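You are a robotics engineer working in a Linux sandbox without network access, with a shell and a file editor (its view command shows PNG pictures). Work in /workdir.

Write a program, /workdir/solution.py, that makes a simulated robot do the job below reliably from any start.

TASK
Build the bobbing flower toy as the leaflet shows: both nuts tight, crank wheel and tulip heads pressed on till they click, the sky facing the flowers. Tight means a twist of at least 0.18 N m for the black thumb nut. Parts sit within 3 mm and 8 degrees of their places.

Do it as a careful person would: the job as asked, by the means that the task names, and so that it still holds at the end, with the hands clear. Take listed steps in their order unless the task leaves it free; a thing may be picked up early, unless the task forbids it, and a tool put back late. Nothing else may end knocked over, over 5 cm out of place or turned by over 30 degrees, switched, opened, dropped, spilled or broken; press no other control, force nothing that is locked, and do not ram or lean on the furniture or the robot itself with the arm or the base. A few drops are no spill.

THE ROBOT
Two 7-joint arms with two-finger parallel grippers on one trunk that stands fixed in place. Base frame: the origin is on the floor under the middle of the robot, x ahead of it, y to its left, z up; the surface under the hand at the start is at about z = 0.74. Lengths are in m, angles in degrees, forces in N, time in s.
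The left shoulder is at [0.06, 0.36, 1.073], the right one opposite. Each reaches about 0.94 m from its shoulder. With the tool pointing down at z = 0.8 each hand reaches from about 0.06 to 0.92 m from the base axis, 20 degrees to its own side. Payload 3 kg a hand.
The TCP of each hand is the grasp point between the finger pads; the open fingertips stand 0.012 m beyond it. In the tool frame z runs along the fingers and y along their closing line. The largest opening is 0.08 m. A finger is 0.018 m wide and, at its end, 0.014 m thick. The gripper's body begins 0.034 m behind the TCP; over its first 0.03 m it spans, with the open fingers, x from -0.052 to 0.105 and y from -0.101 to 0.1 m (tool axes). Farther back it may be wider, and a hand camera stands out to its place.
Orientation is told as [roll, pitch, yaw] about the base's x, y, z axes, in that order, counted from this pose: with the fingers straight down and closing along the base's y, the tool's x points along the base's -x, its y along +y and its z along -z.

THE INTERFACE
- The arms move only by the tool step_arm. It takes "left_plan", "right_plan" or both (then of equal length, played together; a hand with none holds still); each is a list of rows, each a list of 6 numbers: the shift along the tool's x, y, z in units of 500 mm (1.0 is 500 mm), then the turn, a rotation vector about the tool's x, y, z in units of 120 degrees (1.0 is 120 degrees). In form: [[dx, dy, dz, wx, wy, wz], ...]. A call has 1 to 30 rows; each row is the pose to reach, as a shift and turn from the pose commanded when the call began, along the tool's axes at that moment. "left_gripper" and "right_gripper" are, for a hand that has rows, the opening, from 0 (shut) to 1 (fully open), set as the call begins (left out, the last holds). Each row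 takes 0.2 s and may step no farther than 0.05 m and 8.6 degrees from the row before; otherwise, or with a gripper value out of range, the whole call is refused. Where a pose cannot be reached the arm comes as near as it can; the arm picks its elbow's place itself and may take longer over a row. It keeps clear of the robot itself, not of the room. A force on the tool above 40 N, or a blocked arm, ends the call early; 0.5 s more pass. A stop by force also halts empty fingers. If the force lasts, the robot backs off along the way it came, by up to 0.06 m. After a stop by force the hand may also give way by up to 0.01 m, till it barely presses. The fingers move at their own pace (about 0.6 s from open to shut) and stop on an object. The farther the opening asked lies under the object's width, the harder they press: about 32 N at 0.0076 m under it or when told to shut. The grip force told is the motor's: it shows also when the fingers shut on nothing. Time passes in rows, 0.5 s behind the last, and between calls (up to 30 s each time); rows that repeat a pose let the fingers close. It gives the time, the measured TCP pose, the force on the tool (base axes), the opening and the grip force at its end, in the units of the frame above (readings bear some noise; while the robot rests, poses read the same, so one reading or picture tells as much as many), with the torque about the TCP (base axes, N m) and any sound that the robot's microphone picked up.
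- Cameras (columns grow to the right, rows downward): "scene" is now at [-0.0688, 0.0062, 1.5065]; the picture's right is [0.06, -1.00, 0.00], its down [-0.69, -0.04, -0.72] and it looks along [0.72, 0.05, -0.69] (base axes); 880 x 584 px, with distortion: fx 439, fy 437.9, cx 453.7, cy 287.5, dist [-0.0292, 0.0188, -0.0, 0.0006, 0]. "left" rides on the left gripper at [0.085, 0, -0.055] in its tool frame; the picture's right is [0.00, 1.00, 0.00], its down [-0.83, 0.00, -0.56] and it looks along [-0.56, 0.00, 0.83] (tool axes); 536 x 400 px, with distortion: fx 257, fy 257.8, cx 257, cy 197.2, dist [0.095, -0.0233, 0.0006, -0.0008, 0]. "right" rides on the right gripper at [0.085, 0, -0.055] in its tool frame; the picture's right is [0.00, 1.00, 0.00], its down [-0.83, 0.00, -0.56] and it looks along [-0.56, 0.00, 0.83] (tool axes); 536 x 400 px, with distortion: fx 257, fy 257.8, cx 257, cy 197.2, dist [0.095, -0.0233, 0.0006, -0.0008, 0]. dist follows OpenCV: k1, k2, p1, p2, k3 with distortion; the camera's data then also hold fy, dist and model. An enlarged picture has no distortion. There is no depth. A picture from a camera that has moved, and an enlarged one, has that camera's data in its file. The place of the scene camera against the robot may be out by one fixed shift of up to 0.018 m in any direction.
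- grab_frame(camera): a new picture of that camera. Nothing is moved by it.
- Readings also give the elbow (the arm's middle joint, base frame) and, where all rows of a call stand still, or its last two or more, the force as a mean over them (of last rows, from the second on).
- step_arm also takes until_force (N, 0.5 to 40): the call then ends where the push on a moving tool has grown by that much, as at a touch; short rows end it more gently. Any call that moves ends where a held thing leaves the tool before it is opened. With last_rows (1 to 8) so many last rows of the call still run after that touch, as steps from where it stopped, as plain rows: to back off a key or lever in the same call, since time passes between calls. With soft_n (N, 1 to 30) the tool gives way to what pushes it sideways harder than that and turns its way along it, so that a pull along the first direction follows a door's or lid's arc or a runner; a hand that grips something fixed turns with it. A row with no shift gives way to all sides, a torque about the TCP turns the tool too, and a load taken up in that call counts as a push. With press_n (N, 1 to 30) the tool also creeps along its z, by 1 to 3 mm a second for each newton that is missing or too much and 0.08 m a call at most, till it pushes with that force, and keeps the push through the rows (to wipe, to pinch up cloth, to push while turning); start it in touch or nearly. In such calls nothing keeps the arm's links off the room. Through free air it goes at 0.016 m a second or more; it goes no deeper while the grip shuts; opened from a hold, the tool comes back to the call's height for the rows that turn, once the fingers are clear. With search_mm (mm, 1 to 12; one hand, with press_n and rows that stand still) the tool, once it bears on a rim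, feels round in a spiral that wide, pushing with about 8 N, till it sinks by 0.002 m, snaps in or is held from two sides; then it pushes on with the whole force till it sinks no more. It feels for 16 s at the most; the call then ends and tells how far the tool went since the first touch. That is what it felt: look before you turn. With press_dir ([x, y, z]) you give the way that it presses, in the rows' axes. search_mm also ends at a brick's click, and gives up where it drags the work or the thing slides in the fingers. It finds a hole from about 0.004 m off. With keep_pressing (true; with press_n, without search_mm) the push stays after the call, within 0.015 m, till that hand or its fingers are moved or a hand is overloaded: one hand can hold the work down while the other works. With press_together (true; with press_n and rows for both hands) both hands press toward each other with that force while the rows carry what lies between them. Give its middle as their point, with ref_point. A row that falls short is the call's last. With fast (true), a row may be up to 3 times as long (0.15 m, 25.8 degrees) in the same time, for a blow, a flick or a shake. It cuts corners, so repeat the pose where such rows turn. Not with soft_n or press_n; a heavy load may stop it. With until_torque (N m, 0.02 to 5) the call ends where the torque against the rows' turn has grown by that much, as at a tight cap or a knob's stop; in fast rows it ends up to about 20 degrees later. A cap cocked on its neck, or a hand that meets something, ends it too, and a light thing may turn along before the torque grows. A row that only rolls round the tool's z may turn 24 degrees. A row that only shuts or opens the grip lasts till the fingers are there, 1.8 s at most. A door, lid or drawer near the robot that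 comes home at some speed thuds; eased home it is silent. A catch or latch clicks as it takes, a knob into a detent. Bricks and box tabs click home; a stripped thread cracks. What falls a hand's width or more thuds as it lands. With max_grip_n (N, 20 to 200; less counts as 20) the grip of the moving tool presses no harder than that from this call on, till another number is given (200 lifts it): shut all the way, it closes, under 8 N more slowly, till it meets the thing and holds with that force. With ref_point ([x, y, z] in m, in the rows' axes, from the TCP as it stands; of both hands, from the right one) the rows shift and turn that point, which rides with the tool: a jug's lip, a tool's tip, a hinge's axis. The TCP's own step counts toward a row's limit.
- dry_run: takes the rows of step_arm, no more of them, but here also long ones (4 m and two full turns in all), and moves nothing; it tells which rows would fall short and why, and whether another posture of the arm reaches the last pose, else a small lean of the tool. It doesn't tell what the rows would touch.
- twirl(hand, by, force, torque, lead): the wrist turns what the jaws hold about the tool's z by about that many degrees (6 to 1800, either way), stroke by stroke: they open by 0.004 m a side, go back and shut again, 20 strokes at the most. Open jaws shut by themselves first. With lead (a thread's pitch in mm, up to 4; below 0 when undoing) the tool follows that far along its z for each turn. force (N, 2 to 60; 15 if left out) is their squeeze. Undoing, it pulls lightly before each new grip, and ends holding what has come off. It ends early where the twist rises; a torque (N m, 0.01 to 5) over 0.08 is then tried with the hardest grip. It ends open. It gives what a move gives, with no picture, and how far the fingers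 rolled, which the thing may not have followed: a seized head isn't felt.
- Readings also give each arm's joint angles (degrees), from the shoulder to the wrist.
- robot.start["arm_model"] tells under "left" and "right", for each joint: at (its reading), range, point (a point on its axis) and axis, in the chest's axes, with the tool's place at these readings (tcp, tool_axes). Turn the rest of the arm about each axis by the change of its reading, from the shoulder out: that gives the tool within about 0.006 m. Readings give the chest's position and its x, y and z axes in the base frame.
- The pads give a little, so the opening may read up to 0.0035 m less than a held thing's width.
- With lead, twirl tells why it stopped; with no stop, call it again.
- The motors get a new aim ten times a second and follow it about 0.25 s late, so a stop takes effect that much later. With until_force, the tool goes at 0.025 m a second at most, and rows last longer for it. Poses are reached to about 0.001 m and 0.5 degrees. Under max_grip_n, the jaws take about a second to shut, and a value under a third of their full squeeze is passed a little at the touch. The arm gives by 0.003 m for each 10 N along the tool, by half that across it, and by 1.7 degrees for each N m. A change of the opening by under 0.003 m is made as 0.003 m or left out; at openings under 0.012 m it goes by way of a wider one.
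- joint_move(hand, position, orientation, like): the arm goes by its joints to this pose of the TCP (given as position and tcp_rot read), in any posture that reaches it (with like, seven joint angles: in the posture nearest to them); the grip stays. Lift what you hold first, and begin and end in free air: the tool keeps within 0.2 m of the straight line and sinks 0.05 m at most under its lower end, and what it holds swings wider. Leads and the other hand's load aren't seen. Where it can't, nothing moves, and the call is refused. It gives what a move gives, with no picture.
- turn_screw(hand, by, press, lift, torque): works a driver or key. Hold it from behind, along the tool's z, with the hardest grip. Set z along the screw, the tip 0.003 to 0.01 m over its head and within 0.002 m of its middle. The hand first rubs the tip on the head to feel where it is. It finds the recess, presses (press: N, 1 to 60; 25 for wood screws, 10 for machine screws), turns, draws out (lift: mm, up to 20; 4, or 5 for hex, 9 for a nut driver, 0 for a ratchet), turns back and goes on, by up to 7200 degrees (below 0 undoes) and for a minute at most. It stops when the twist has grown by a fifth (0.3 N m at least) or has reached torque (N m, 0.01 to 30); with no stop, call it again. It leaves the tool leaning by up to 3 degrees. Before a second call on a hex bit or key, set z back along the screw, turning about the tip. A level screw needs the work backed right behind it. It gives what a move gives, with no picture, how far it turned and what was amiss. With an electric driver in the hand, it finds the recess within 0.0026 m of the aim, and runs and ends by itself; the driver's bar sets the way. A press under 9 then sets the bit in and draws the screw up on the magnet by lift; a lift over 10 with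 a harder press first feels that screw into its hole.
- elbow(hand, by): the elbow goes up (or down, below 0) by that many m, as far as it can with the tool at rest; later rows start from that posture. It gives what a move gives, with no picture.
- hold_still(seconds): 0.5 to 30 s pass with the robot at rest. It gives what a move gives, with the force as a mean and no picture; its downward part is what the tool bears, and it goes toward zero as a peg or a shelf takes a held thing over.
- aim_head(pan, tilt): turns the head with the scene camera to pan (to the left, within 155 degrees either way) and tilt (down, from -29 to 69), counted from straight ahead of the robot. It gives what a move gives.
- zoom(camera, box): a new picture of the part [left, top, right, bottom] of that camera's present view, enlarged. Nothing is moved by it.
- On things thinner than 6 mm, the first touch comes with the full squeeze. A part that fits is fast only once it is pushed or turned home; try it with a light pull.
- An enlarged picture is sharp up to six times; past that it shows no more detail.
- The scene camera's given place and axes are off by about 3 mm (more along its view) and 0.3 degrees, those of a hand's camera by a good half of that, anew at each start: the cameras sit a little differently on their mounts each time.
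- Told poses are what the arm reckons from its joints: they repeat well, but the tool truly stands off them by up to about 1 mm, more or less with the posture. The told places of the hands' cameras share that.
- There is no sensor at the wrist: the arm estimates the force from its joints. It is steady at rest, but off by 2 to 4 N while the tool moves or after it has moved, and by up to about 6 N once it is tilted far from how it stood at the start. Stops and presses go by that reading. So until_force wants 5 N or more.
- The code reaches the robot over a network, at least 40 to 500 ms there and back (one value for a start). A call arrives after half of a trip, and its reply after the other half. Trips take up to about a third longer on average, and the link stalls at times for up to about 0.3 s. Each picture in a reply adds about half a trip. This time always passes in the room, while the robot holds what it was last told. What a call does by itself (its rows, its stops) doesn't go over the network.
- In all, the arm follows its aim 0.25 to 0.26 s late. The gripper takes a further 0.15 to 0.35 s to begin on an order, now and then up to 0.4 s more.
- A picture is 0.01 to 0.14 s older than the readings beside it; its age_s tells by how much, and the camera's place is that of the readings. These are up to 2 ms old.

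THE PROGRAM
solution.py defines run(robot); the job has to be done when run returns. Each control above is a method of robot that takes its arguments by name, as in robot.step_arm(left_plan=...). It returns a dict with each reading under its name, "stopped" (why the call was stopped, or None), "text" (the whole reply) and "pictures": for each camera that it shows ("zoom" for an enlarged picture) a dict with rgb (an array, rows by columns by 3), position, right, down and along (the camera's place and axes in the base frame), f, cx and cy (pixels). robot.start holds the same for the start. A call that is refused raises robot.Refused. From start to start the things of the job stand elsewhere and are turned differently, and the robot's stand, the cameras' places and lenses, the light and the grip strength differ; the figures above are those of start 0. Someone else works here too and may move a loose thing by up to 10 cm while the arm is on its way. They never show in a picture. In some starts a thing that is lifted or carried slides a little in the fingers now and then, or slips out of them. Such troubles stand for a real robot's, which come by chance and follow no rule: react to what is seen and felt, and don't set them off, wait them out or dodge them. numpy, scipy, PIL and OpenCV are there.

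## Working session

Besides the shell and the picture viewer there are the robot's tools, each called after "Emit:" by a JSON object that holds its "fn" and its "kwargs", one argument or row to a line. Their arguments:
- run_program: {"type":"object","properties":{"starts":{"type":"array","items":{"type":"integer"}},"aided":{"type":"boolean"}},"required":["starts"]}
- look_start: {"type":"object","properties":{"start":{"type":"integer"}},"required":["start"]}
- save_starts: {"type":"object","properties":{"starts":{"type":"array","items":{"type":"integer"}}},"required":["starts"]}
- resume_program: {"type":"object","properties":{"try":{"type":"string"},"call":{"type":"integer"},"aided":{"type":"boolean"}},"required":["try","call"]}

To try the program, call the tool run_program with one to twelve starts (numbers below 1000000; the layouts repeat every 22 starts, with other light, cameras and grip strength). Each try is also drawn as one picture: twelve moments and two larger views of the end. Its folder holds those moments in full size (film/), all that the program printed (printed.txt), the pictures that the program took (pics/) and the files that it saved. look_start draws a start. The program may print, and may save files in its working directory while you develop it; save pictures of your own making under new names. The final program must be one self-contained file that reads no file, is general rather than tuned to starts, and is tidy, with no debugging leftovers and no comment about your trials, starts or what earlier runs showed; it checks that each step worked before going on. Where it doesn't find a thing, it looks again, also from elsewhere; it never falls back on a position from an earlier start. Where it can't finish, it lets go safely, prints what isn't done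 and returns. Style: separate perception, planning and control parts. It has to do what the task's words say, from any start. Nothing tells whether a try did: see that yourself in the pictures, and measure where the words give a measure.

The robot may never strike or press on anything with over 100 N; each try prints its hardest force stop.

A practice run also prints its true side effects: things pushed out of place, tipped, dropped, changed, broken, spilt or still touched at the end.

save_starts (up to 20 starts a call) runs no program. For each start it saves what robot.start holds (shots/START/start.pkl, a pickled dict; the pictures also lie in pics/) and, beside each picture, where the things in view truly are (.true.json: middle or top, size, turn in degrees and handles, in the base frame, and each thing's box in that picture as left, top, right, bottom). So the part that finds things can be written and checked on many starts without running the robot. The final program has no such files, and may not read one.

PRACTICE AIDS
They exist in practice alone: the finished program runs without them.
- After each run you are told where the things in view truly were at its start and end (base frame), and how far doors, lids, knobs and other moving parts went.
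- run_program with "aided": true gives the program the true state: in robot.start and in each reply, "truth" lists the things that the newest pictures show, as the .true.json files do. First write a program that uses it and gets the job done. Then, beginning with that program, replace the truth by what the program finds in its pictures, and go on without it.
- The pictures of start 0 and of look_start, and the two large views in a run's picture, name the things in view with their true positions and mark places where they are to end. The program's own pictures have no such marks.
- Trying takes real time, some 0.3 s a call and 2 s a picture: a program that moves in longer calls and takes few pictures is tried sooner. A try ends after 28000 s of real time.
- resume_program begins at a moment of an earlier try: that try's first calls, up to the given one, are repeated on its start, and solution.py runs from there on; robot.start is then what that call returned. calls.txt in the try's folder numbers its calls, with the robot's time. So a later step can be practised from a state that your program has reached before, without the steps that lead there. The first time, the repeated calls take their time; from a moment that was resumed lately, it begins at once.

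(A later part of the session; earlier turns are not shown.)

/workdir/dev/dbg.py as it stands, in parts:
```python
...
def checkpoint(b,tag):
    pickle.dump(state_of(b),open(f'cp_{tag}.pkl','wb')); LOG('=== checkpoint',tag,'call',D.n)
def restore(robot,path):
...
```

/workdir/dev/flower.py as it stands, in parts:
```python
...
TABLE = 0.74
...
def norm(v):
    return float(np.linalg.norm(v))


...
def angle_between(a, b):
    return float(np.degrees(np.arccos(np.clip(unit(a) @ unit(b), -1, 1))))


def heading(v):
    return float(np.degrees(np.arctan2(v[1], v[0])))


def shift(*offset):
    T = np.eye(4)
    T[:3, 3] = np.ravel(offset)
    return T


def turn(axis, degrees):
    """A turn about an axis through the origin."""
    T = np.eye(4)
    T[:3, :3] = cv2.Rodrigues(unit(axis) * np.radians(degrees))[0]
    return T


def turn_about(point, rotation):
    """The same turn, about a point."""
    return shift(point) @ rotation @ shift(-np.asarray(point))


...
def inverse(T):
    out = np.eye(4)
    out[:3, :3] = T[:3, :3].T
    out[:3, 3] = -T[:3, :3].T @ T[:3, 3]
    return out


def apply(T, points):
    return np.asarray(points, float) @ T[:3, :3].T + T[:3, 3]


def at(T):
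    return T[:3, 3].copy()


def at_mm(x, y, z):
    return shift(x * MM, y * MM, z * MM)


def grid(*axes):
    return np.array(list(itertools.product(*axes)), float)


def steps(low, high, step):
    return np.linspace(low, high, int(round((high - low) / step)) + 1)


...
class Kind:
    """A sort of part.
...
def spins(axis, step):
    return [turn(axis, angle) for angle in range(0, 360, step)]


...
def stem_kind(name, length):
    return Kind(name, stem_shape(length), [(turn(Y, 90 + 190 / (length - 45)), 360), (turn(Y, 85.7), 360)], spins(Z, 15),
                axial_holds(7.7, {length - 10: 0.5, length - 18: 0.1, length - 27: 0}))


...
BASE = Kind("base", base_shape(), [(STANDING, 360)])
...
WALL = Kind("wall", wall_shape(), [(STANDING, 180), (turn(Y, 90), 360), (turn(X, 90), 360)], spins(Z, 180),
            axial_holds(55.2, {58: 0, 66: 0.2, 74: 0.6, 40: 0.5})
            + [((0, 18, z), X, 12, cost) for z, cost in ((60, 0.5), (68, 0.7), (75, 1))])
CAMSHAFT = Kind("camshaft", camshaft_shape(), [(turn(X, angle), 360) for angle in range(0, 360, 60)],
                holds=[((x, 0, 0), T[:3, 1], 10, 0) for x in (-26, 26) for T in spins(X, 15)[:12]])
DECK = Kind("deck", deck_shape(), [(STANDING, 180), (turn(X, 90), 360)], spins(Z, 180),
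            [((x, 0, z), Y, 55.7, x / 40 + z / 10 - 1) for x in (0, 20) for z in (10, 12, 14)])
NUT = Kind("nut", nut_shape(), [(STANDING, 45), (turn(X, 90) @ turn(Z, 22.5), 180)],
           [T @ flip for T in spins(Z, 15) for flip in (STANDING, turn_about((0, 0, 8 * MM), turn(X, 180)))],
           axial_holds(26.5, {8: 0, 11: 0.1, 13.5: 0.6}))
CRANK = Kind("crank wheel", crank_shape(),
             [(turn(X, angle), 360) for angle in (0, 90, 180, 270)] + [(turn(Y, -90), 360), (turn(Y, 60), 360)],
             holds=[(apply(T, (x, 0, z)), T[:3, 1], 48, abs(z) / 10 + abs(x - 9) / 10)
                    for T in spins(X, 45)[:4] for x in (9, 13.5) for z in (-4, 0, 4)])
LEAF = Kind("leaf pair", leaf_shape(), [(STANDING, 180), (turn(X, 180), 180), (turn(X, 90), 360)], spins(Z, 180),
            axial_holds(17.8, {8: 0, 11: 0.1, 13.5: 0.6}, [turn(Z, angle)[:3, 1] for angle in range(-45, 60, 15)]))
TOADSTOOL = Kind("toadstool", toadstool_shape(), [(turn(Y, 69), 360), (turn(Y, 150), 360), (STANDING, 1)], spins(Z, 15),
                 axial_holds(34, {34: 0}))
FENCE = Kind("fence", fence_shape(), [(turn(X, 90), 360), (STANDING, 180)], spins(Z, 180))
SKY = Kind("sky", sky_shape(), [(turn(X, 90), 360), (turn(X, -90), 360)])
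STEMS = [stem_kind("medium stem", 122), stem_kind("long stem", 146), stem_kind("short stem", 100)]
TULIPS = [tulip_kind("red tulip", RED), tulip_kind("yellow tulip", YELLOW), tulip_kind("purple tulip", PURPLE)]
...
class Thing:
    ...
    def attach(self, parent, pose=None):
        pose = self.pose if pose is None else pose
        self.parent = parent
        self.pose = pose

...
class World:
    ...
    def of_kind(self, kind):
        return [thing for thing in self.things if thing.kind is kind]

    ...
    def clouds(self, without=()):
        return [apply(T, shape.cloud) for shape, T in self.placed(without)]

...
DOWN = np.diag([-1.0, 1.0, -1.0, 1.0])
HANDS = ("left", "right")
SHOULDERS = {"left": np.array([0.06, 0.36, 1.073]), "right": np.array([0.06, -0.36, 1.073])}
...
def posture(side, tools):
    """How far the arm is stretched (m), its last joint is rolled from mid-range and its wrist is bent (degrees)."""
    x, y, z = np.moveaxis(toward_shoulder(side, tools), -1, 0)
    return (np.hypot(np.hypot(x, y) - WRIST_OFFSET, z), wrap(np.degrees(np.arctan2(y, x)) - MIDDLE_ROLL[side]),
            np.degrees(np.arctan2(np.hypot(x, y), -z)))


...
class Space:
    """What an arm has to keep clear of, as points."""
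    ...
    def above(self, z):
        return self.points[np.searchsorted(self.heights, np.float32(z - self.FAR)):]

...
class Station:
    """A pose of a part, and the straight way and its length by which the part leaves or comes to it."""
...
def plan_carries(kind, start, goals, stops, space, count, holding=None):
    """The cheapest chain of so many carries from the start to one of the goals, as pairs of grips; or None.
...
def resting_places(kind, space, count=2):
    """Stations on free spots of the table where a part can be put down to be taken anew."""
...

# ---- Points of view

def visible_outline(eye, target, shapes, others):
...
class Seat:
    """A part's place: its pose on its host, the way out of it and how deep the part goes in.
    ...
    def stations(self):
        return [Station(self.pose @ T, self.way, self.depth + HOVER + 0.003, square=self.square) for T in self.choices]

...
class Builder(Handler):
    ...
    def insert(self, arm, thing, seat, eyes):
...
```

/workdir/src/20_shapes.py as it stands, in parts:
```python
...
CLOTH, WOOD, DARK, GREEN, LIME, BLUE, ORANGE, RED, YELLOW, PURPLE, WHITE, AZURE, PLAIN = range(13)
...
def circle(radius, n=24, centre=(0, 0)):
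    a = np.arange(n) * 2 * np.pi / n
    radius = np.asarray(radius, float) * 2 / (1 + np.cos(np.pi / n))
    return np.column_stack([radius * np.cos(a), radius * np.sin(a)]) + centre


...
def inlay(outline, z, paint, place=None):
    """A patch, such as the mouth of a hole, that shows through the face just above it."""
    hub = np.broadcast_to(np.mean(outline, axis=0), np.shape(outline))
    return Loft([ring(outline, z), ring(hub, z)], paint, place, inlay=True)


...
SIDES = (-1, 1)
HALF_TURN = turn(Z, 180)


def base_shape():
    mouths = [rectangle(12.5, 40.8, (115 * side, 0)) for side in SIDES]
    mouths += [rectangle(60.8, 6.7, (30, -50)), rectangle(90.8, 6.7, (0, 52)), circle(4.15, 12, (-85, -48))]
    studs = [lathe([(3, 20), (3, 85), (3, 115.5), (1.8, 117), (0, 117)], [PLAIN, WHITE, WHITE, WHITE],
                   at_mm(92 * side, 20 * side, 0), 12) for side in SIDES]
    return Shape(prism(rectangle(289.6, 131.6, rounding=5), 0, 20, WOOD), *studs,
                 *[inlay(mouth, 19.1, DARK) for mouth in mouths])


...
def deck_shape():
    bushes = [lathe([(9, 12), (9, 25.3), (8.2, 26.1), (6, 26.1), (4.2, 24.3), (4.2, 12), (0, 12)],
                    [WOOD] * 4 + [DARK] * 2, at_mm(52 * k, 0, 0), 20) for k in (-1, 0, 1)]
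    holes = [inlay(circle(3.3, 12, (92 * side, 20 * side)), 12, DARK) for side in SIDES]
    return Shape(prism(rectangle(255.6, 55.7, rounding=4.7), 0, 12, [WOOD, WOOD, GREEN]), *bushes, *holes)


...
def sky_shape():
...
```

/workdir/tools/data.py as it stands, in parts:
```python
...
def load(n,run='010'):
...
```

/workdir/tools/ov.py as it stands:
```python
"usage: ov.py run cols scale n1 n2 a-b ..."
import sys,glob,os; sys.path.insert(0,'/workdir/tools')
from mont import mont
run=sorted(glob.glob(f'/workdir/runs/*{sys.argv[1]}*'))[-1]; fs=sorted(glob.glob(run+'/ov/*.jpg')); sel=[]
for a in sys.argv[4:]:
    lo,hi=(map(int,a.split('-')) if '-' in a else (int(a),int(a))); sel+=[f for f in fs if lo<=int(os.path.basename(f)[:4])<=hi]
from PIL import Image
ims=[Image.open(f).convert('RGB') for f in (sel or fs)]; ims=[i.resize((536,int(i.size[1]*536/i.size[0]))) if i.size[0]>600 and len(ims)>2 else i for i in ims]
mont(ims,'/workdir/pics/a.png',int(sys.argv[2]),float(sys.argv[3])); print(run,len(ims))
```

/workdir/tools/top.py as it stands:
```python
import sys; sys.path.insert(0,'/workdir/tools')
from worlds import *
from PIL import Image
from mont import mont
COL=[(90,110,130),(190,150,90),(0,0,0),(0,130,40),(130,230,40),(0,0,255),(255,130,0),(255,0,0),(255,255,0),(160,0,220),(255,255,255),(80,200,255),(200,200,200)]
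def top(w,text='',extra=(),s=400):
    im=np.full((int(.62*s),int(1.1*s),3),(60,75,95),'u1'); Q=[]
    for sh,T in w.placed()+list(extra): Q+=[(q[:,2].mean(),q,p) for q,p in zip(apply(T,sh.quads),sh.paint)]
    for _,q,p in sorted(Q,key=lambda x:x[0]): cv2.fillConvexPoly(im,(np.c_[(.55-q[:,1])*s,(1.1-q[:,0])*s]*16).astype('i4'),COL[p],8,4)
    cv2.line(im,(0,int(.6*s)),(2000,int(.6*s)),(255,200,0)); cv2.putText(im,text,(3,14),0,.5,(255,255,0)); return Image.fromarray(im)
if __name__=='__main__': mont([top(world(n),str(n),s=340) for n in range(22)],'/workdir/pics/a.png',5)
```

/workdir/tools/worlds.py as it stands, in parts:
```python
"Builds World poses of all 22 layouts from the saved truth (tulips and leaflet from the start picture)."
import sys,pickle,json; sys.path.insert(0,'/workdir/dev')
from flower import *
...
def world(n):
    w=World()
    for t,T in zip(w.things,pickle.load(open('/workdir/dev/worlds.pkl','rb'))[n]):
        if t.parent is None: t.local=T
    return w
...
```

View /workdir/pics/a.png

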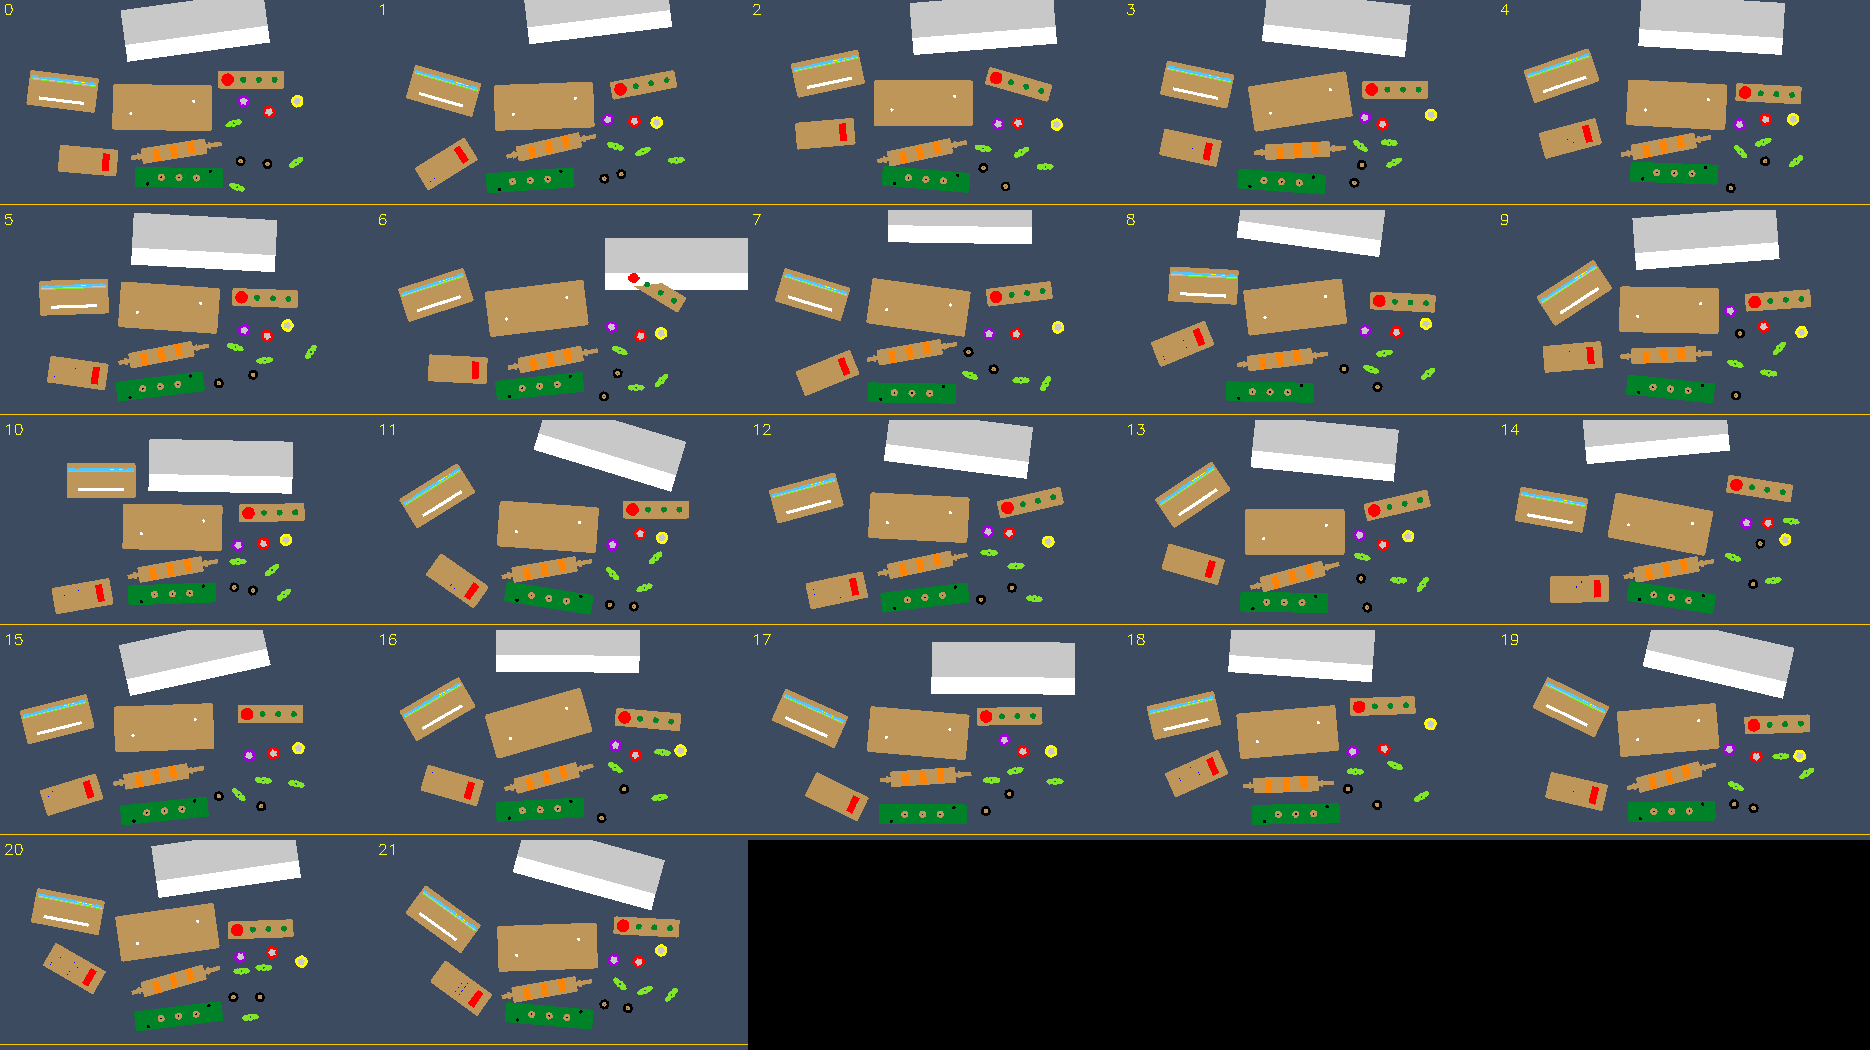

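```bash
cd /workdir
python - <<'E'
import pickle,sys; sys.path.insert(0,'/workdir/dev')
from flower import *
W=pickle.load(open('/workdir/dev/worlds.pkl','rb'))
for n in(6,17): W[n][1]=shift(.97,-.05,.74)@turn(Z,-90)
pickle.dump(W,open('/workdir/dev/worlds.pkl','wb'))
s=open('/workdir/src/50_planning.py').read()
s=s.replace('''# ---- Points of view
''','''# ---- Where the toy is built

def footing(base, space):
    """How much room (m) the base's plate has around it at each of these poses."""
    half = BASE.shape.boxes[0, 1, :2]
    points = space.points[space.heights < TABLE + 0.1][:, :2]
    points = np.unique(np.round(points / 0.003), axis=0) * 0.003
    room = []
    for T in base:
        outside = np.maximum(abs((points - T[:2, 3]) @ T[:2, :2]) - half, 0)
        room.append(np.sqrt((outside ** 2).sum(axis=1).min()))
    return np.array(room)


def building_site(base, space):
    """A free pose near the base's own at which each hand reaches its stud from straight above."""
    poses = np.array([shift(x, y, 0) @ turn_about(at(base), turn(Z, yaw)) @ base
                      for x, y, yaw in grid(steps(-0.1, 0.01, 0.005), steps(-0.06, 0.06, 0.01), steps(-24, 24, 3))])
    costs = np.linalg.norm(poses[:, :2, 3] - base[:2, 3], axis=1) * 5 + (poses[:, 0, 0] / 0.25) ** 2
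    for side, stud in zip(HANDS, STUDS):
        stretch = posture(side, poses @ at_mm(*stud, 135) @ DOWN)[0]
        costs += (np.maximum(stretch - 0.675, 0) / 0.012) ** 2
    order = np.argsort(costs)
    best, least = base, np.inf
    for k in order:
        if costs[k] >= least:
            break
        room = footing(poses[k:k + 1], space)[0]
        cost = costs[k] + (max(0.015 - room, 0) / 0.006) ** 2
        if room > 0.005 and cost < least:
            best, least = poses[k], cost
    return best


# ---- Points of view
''')
s=s.replace('''def footing(base, space):
    """How much room (m) the base's plate has around it at each of these poses."""
    half = BASE.shape.boxes[0, 1, :2]
    points = space.points[space.heights < TABLE + 0.1][:, :2]
    points = np.unique(np.round(points / 0.003), axis=0) * 0.003
    room = []
    for T in base:
        outside = np.maximum(abs((points - T[:2, 3]) @ T[:2, :2]) - half, 0)
        room.append(np.sqrt((outside ** 2).sum(axis=1).min()))
    return np.array(room)


''','')
s=s.replace('''    order = np.argsort(costs)
    best, least = base, np.inf
    for k in order:
        if costs[k] >= least:
            break
        room = footing(poses[k:k + 1], space)[0]
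''','''    taken = np.unique(np.round(space.points[space.heights < TABLE + 0.1, :2] / 0.003), axis=0) * 0.003
    best, least = base, np.inf
    for k in np.argsort(costs):
        if costs[k] >= least:
            break
        outside = np.maximum(abs((taken - poses[k, :2, 3]) @ poses[k, :2, :2]) - BASE.shape.boxes[0, 1, :2], 0)
        room = np.sqrt((outside ** 2).sum(axis=1).min())
''')
open('/workdir/src/50_planning.py','w').write(s)
s=open('/workdir/src/20_shapes.py').read()
s=s.replace("HALF_TURN = turn(Z, 180)\n","HALF_TURN = turn(Z, 180)\nSTUDS = ((-92, -20), (92, 20))\n").replace("at_mm(92 * side, 20 * side, 0), 12) for side in SIDES]","at_mm(*stud, 0), 12) for stud in STUDS]").replace("inlay(circle(3.3, 12, (92 * side, 20 * side)), 12, DARK) for side in SIDES]","inlay(circle(3.3, 12, stud), 12, DARK) for stud in STUDS]")
open('/workdir/src/20_shapes.py','w').write(s)
E
cat > src/80_steps.py <<'E'


def leaflet_steps(world):
    """The parts in the leaflet's order, each with its seat. In the toy's frame x runs to the right and y away."""
    base, origin = world.base, [(0, 0, 0)]
    (camshaft,), (deck,), (crank,), (toadstool,), (fence,), (sky,) = map(
        world.of_kind, (CAMSHAFT, DECK, CRANK, TOADSTOOL, FENCE, SKY))
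    stems, tulips = ([world.of_kind(kind)[0] for kind in kinds] for kinds in (STEMS, TULIPS))
    for wall, x in zip(reversed(world.of_kind(WALL)), (115, -115)):
        yield wall, Seat(base, at_mm(x, 0, 6), 14, [(0, -20, 0), (0, 20, 0)])
    yield camshaft, Seat(base, at_mm(0, 0, 58.5), 40, [(-115, 0, -5), (115, 0, -5)], choices=spins(X, 15))
    yield deck, Seat(base, at_mm(0, 0, 92), 25, [(*stud, 0) for stud in STUDS])
    for nut, stud in zip(world.of_kind(NUT), STUDS):
        yield nut, Seat(base, at_mm(*stud, 104), 13, origin, square=True)
    yield crank, Seat(camshaft, at_mm(125, 0, 0), 15.5, origin, X, spins(X, 45))
    for k in (2, 0, 1):
        yield stems[k], Seat(deck, at_mm(52 * (k - 1), 0, -11), 37, origin, sinks=12)
    for k, leaf in zip((2, 0, 1), world.of_kind(LEAF)):
        yield leaf, Seat(stems[k], at_mm(0, 0, STEM_LENGTHS[k] - 44), 44, origin)
    for k in (2, 0, 1):
        yield tulips[k], Seat(stems[k], at_mm(0, 0, STEM_LENGTHS[k] - 14), 14, origin)
    yield toadstool, Seat(base, at_mm(-85, -48, 6), 14, origin)
    yield fence, Seat(base, at_mm(30, -50, 6), 14, [(-30, 0, 0), (30, 0, 0)])
    yield sky, Seat(base, at_mm(0, 52, 6), 14, [(-45, 0, 0), (45, 0, 0)])
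E
python - <<'E'
s=open('/workdir/src/25_things.py').read()
s=s.replace('STEMS = [stem_kind("medium stem", 122), stem_kind("long stem", 146), stem_kind("short stem", 100)]','STEM_LENGTHS = (122, 146, 100)\nSTEMS = [stem_kind(f"{name} stem", length) for name, length in zip(("medium", "long", "short"), STEM_LENGTHS)]')
s=s.replace('SKY = Kind("sky", sky_shape(), [(turn(X, 90), 360), (turn(X, -90), 360)])','''SKY = Kind("sky", sky_shape(), [(turn(X, 90), 360), (turn(X, -90), 360)],
           holds=[((side * x, 0, z), Y, 6, 0) for side in SIDES
                  for x, z in ((84, 60), (84, 90), (84, 120), (83, 145), (68, 166), (48, 182), (25, 192))])''')
open('/workdir/src/25_things.py','w').write(s)
E
cat > tools/dry.py <<'E'
import sys,time; sys.path.insert(0,'/workdir/tools')
from worlds import *
import flower
def PS(T): return f"{angle_between(T[:3,2],-Z):.0f}>{heading(T[:3,2]):.0f}"
def dry(n,verbose=False):
    w=world(n); old=w.base.pose; w.base.pose=building_site(old,Space(w.clouds([w.base]))); T=w.base.pose
    out=[f"{n}: site {at(T)[:2].round(3).tolist()} {heading(T[:3,0]):.0f} moved {norm(at(T)-at(old))*1000:.0f} str "+'/'.join(f"{posture(s,T@at_mm(*st,135)@DOWN)[0]:.3f}" for s,st in zip(HANDS,STUDS))]
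    for th,seat in leaflet_steps(w):
        t=time.time(); ch=None
        if th.kind.holds:
            space=Space(w.clouds([th])); stops=resting_places(th.kind,space)
            for c in(1,2):
                ch=plan_carries(th.kind,Station(th.pose,length=.035 if th.parent else .015),seat.stations(),stops,space,c)
                if ch: break
        nm=''.join(x[:3] for x in th.kind.name.split()[:1])
        if ch: m=nm+':'+''.join(a.side[0].upper() for a,b in ch)+(f'({sum(a.cost+b.cost for a,b in ch):.0f})' if sum(a.cost+b.cost for a,b in ch)>1.5 else '')
        else: m=nm+':---'
        if verbose: print(m,f'{time.time()-t:.1f}s',[(PS(a.tool),round(a.cost,1),PS(b.tool),round(b.cost,1),(at(inverse(b.station.pose)@b.tool)*1000).round().tolist()) for a,b in ch or []])
        elif time.time()-t>6: m+=f'[{time.time()-t:.0f}s]'
        out.append(m); th.attach(seat.host,ch[-1][1].station.pose if ch else seat.pose)
        if th.kind in STEMS: th.pose=shift(0,0,-.006)@th.pose
    print(' '.join(out),flush=True); return w
if __name__=='__main__':
    for n in sys.argv[1:]: dry(int(n),len(sys.argv)==2)
E
python dev/build.py; python tools/dry.py 0
```

```text
wal:L 0.3s [('15>-5', 0.0, '15>-7', 0.0, [0.0, -18.0, 68.0])]
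wal:L 0.6s [('15>-95', 0.0, '15>-97', 0.2, [0.0, 0.0, 66.0])]
cam:R 0.4s [('0>-81', 0.0, '15>-7', 0.0, [26.0, -0.0, 0.0])]
dec:L 0.2s [('0>-91', 0.0, '0>-97', 0.0, [0.0, 0.0, 14.0])]
nut:L(3) 0.8s [('0>-71', 0.0, '0>-97', 2.6, [0.0, 0.0, 13.0])]
nut:R(3) 0.8s [('0>-32', 0.0, '0>-22', 2.6, [0.0, 0.0, 13.0])]
cra:LR(2) 5.8s [('0>-95', 2.3, '0>-135', 0.0, [9.0, 0.0, 4.0]), ('30>45', 0.0, '33>59', 0.1, [13.0, 0.0, 4.0])]
sho:R 1.5s [('45>0', 0.5, '45>-7', 0.0, [0.0, 0.0, 73.0])]
med:R 0.1s [('30>15', 0.0, '30>23', 0.0, [0.0, 0.0, 95.0])]
lon:R 0.1s [('15>15', 0.0, '15>23', 0.0, [0.0, 0.0, 128.0])]
lea:--- 2.6s []
lea:L 1.1s [('0>-139', 0.0, '0>-127', 1.4, [0.0, 0.0, 13.0])]
lea:RL 2.3s [('0>109', 0.0, '0>-15', 0.0, [0.0, 0.0, 13.0]), ('0>-15', 0.0, '0>-112', 1.4, [0.0, 0.0, 13.0])]
pur:R 1.0s [('0>-8', 0.2, '0>38', 0.0, [0.0, 0.0, 14.0])]
red:R 1.2s [('30>72', np.float64(0.3), '30>53', 0.2, [0.0, 0.0, 18.0])]
yel:R 0.2s [('15>93', 0.0, '15>38', 0.0, [0.0, 0.0, 18.0])]
toa:--- 6.7s []
fen:--- 0.0s []
sky:--- 0.2s []
0: site [0.775, 0.034] -97 moved 41 str 0.656/0.696 wal:L wal:L cam:R dec:L nut:L(3) nut:R(3) cra:LR(2) sho:R med:R lon:R lea:--- lea:L lea:RL pur:R red:R yel:R toa:--- fen:--- sky:---
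```

```bash
cd /workdir && cat > /tmp/t13.py <<'E'
import sys; sys.path.insert(0,'/workdir/tools')
from worlds import *
for n in range(22):
    w=world(n); old=w.base.pose; T=building_site(old,Space(w.clouds([w.base])))
    print(f"{n}: {at(T)[:2].round(3).tolist()} {heading(T[:3,0]):.0f} d{norm(at(T)-at(old))*1000:.0f} "+'/'.join(f"{posture(s,T@at_mm(*st,135)@DOWN)[0]:.3f}" for s,st in zip(HANDS,STUDS)),f"pl {(apply(T,(0,.052,0))-SHOULDERS['left'])@T[:3,1]:.3f}",end=' | ')
E
python /tmp/t13.py
```

```text
0: [0.775, 0.034] -97 d41 0.656/0.696 pl 0.801 | 1: [0.794, 0.031] -97 d21 0.675/0.712 pl 0.821 | 2: [0.778, -0.014] -99 d54 0.678/0.678 pl 0.820 | 3: [0.773, 0.017] -99 d32 0.662/0.684 pl 0.810 | 4: [0.788, 0.01] -96 d11 0.674/0.700 pl 0.813 | 5: [0.789, 0.024] -94 d39 0.668/0.710 pl 0.803 | 6: [0.787, 0.023] -98 d56 0.672/0.701 pl 0.819 | 7: [0.795, 0.01] -98 d45 0.684/0.704 pl 0.829 | 8: [0.776, 0.012] -101 d50 0.670/0.682 pl 0.821 | 9: [0.772, 0.032] -91 d36 0.645/0.702 pl 0.770 | 10: [0.781, 0.014] -100 d30 0.672/0.689 pl 0.822 | 11: [0.787, 0.02] -100 d20 0.676/0.697 pl 0.827 | 12: [0.799, 0.019] -99 d34 0.686/0.709 pl 0.835 | 13: [0.772, 0.033] -96 d10 0.652/0.694 pl 0.794 | 14: [0.785, 0.018] -101 d51 0.676/0.693 pl 0.829 | 15: [0.784, 0.009] -100 d67 0.677/0.690 pl 0.826 | 16: [0.792, 0.017] -95 d61 0.674/0.708 pl 0.811 | 17: [0.768, 0.031] -89 d36 0.638/0.701 pl 0.754 | 18: [0.756, 0.044] -97 d49 0.634/0.682 pl 0.781 | 19: [0.792, 0.035] -94 d18 0.667/0.716 pl 0.805 | 20: [0.805, 0.039] -91 d32 0.674/0.735 pl 0.802 | 21: [0.781, 0.011] -100 d30 0.673/0.688 pl 0.823 | 
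```

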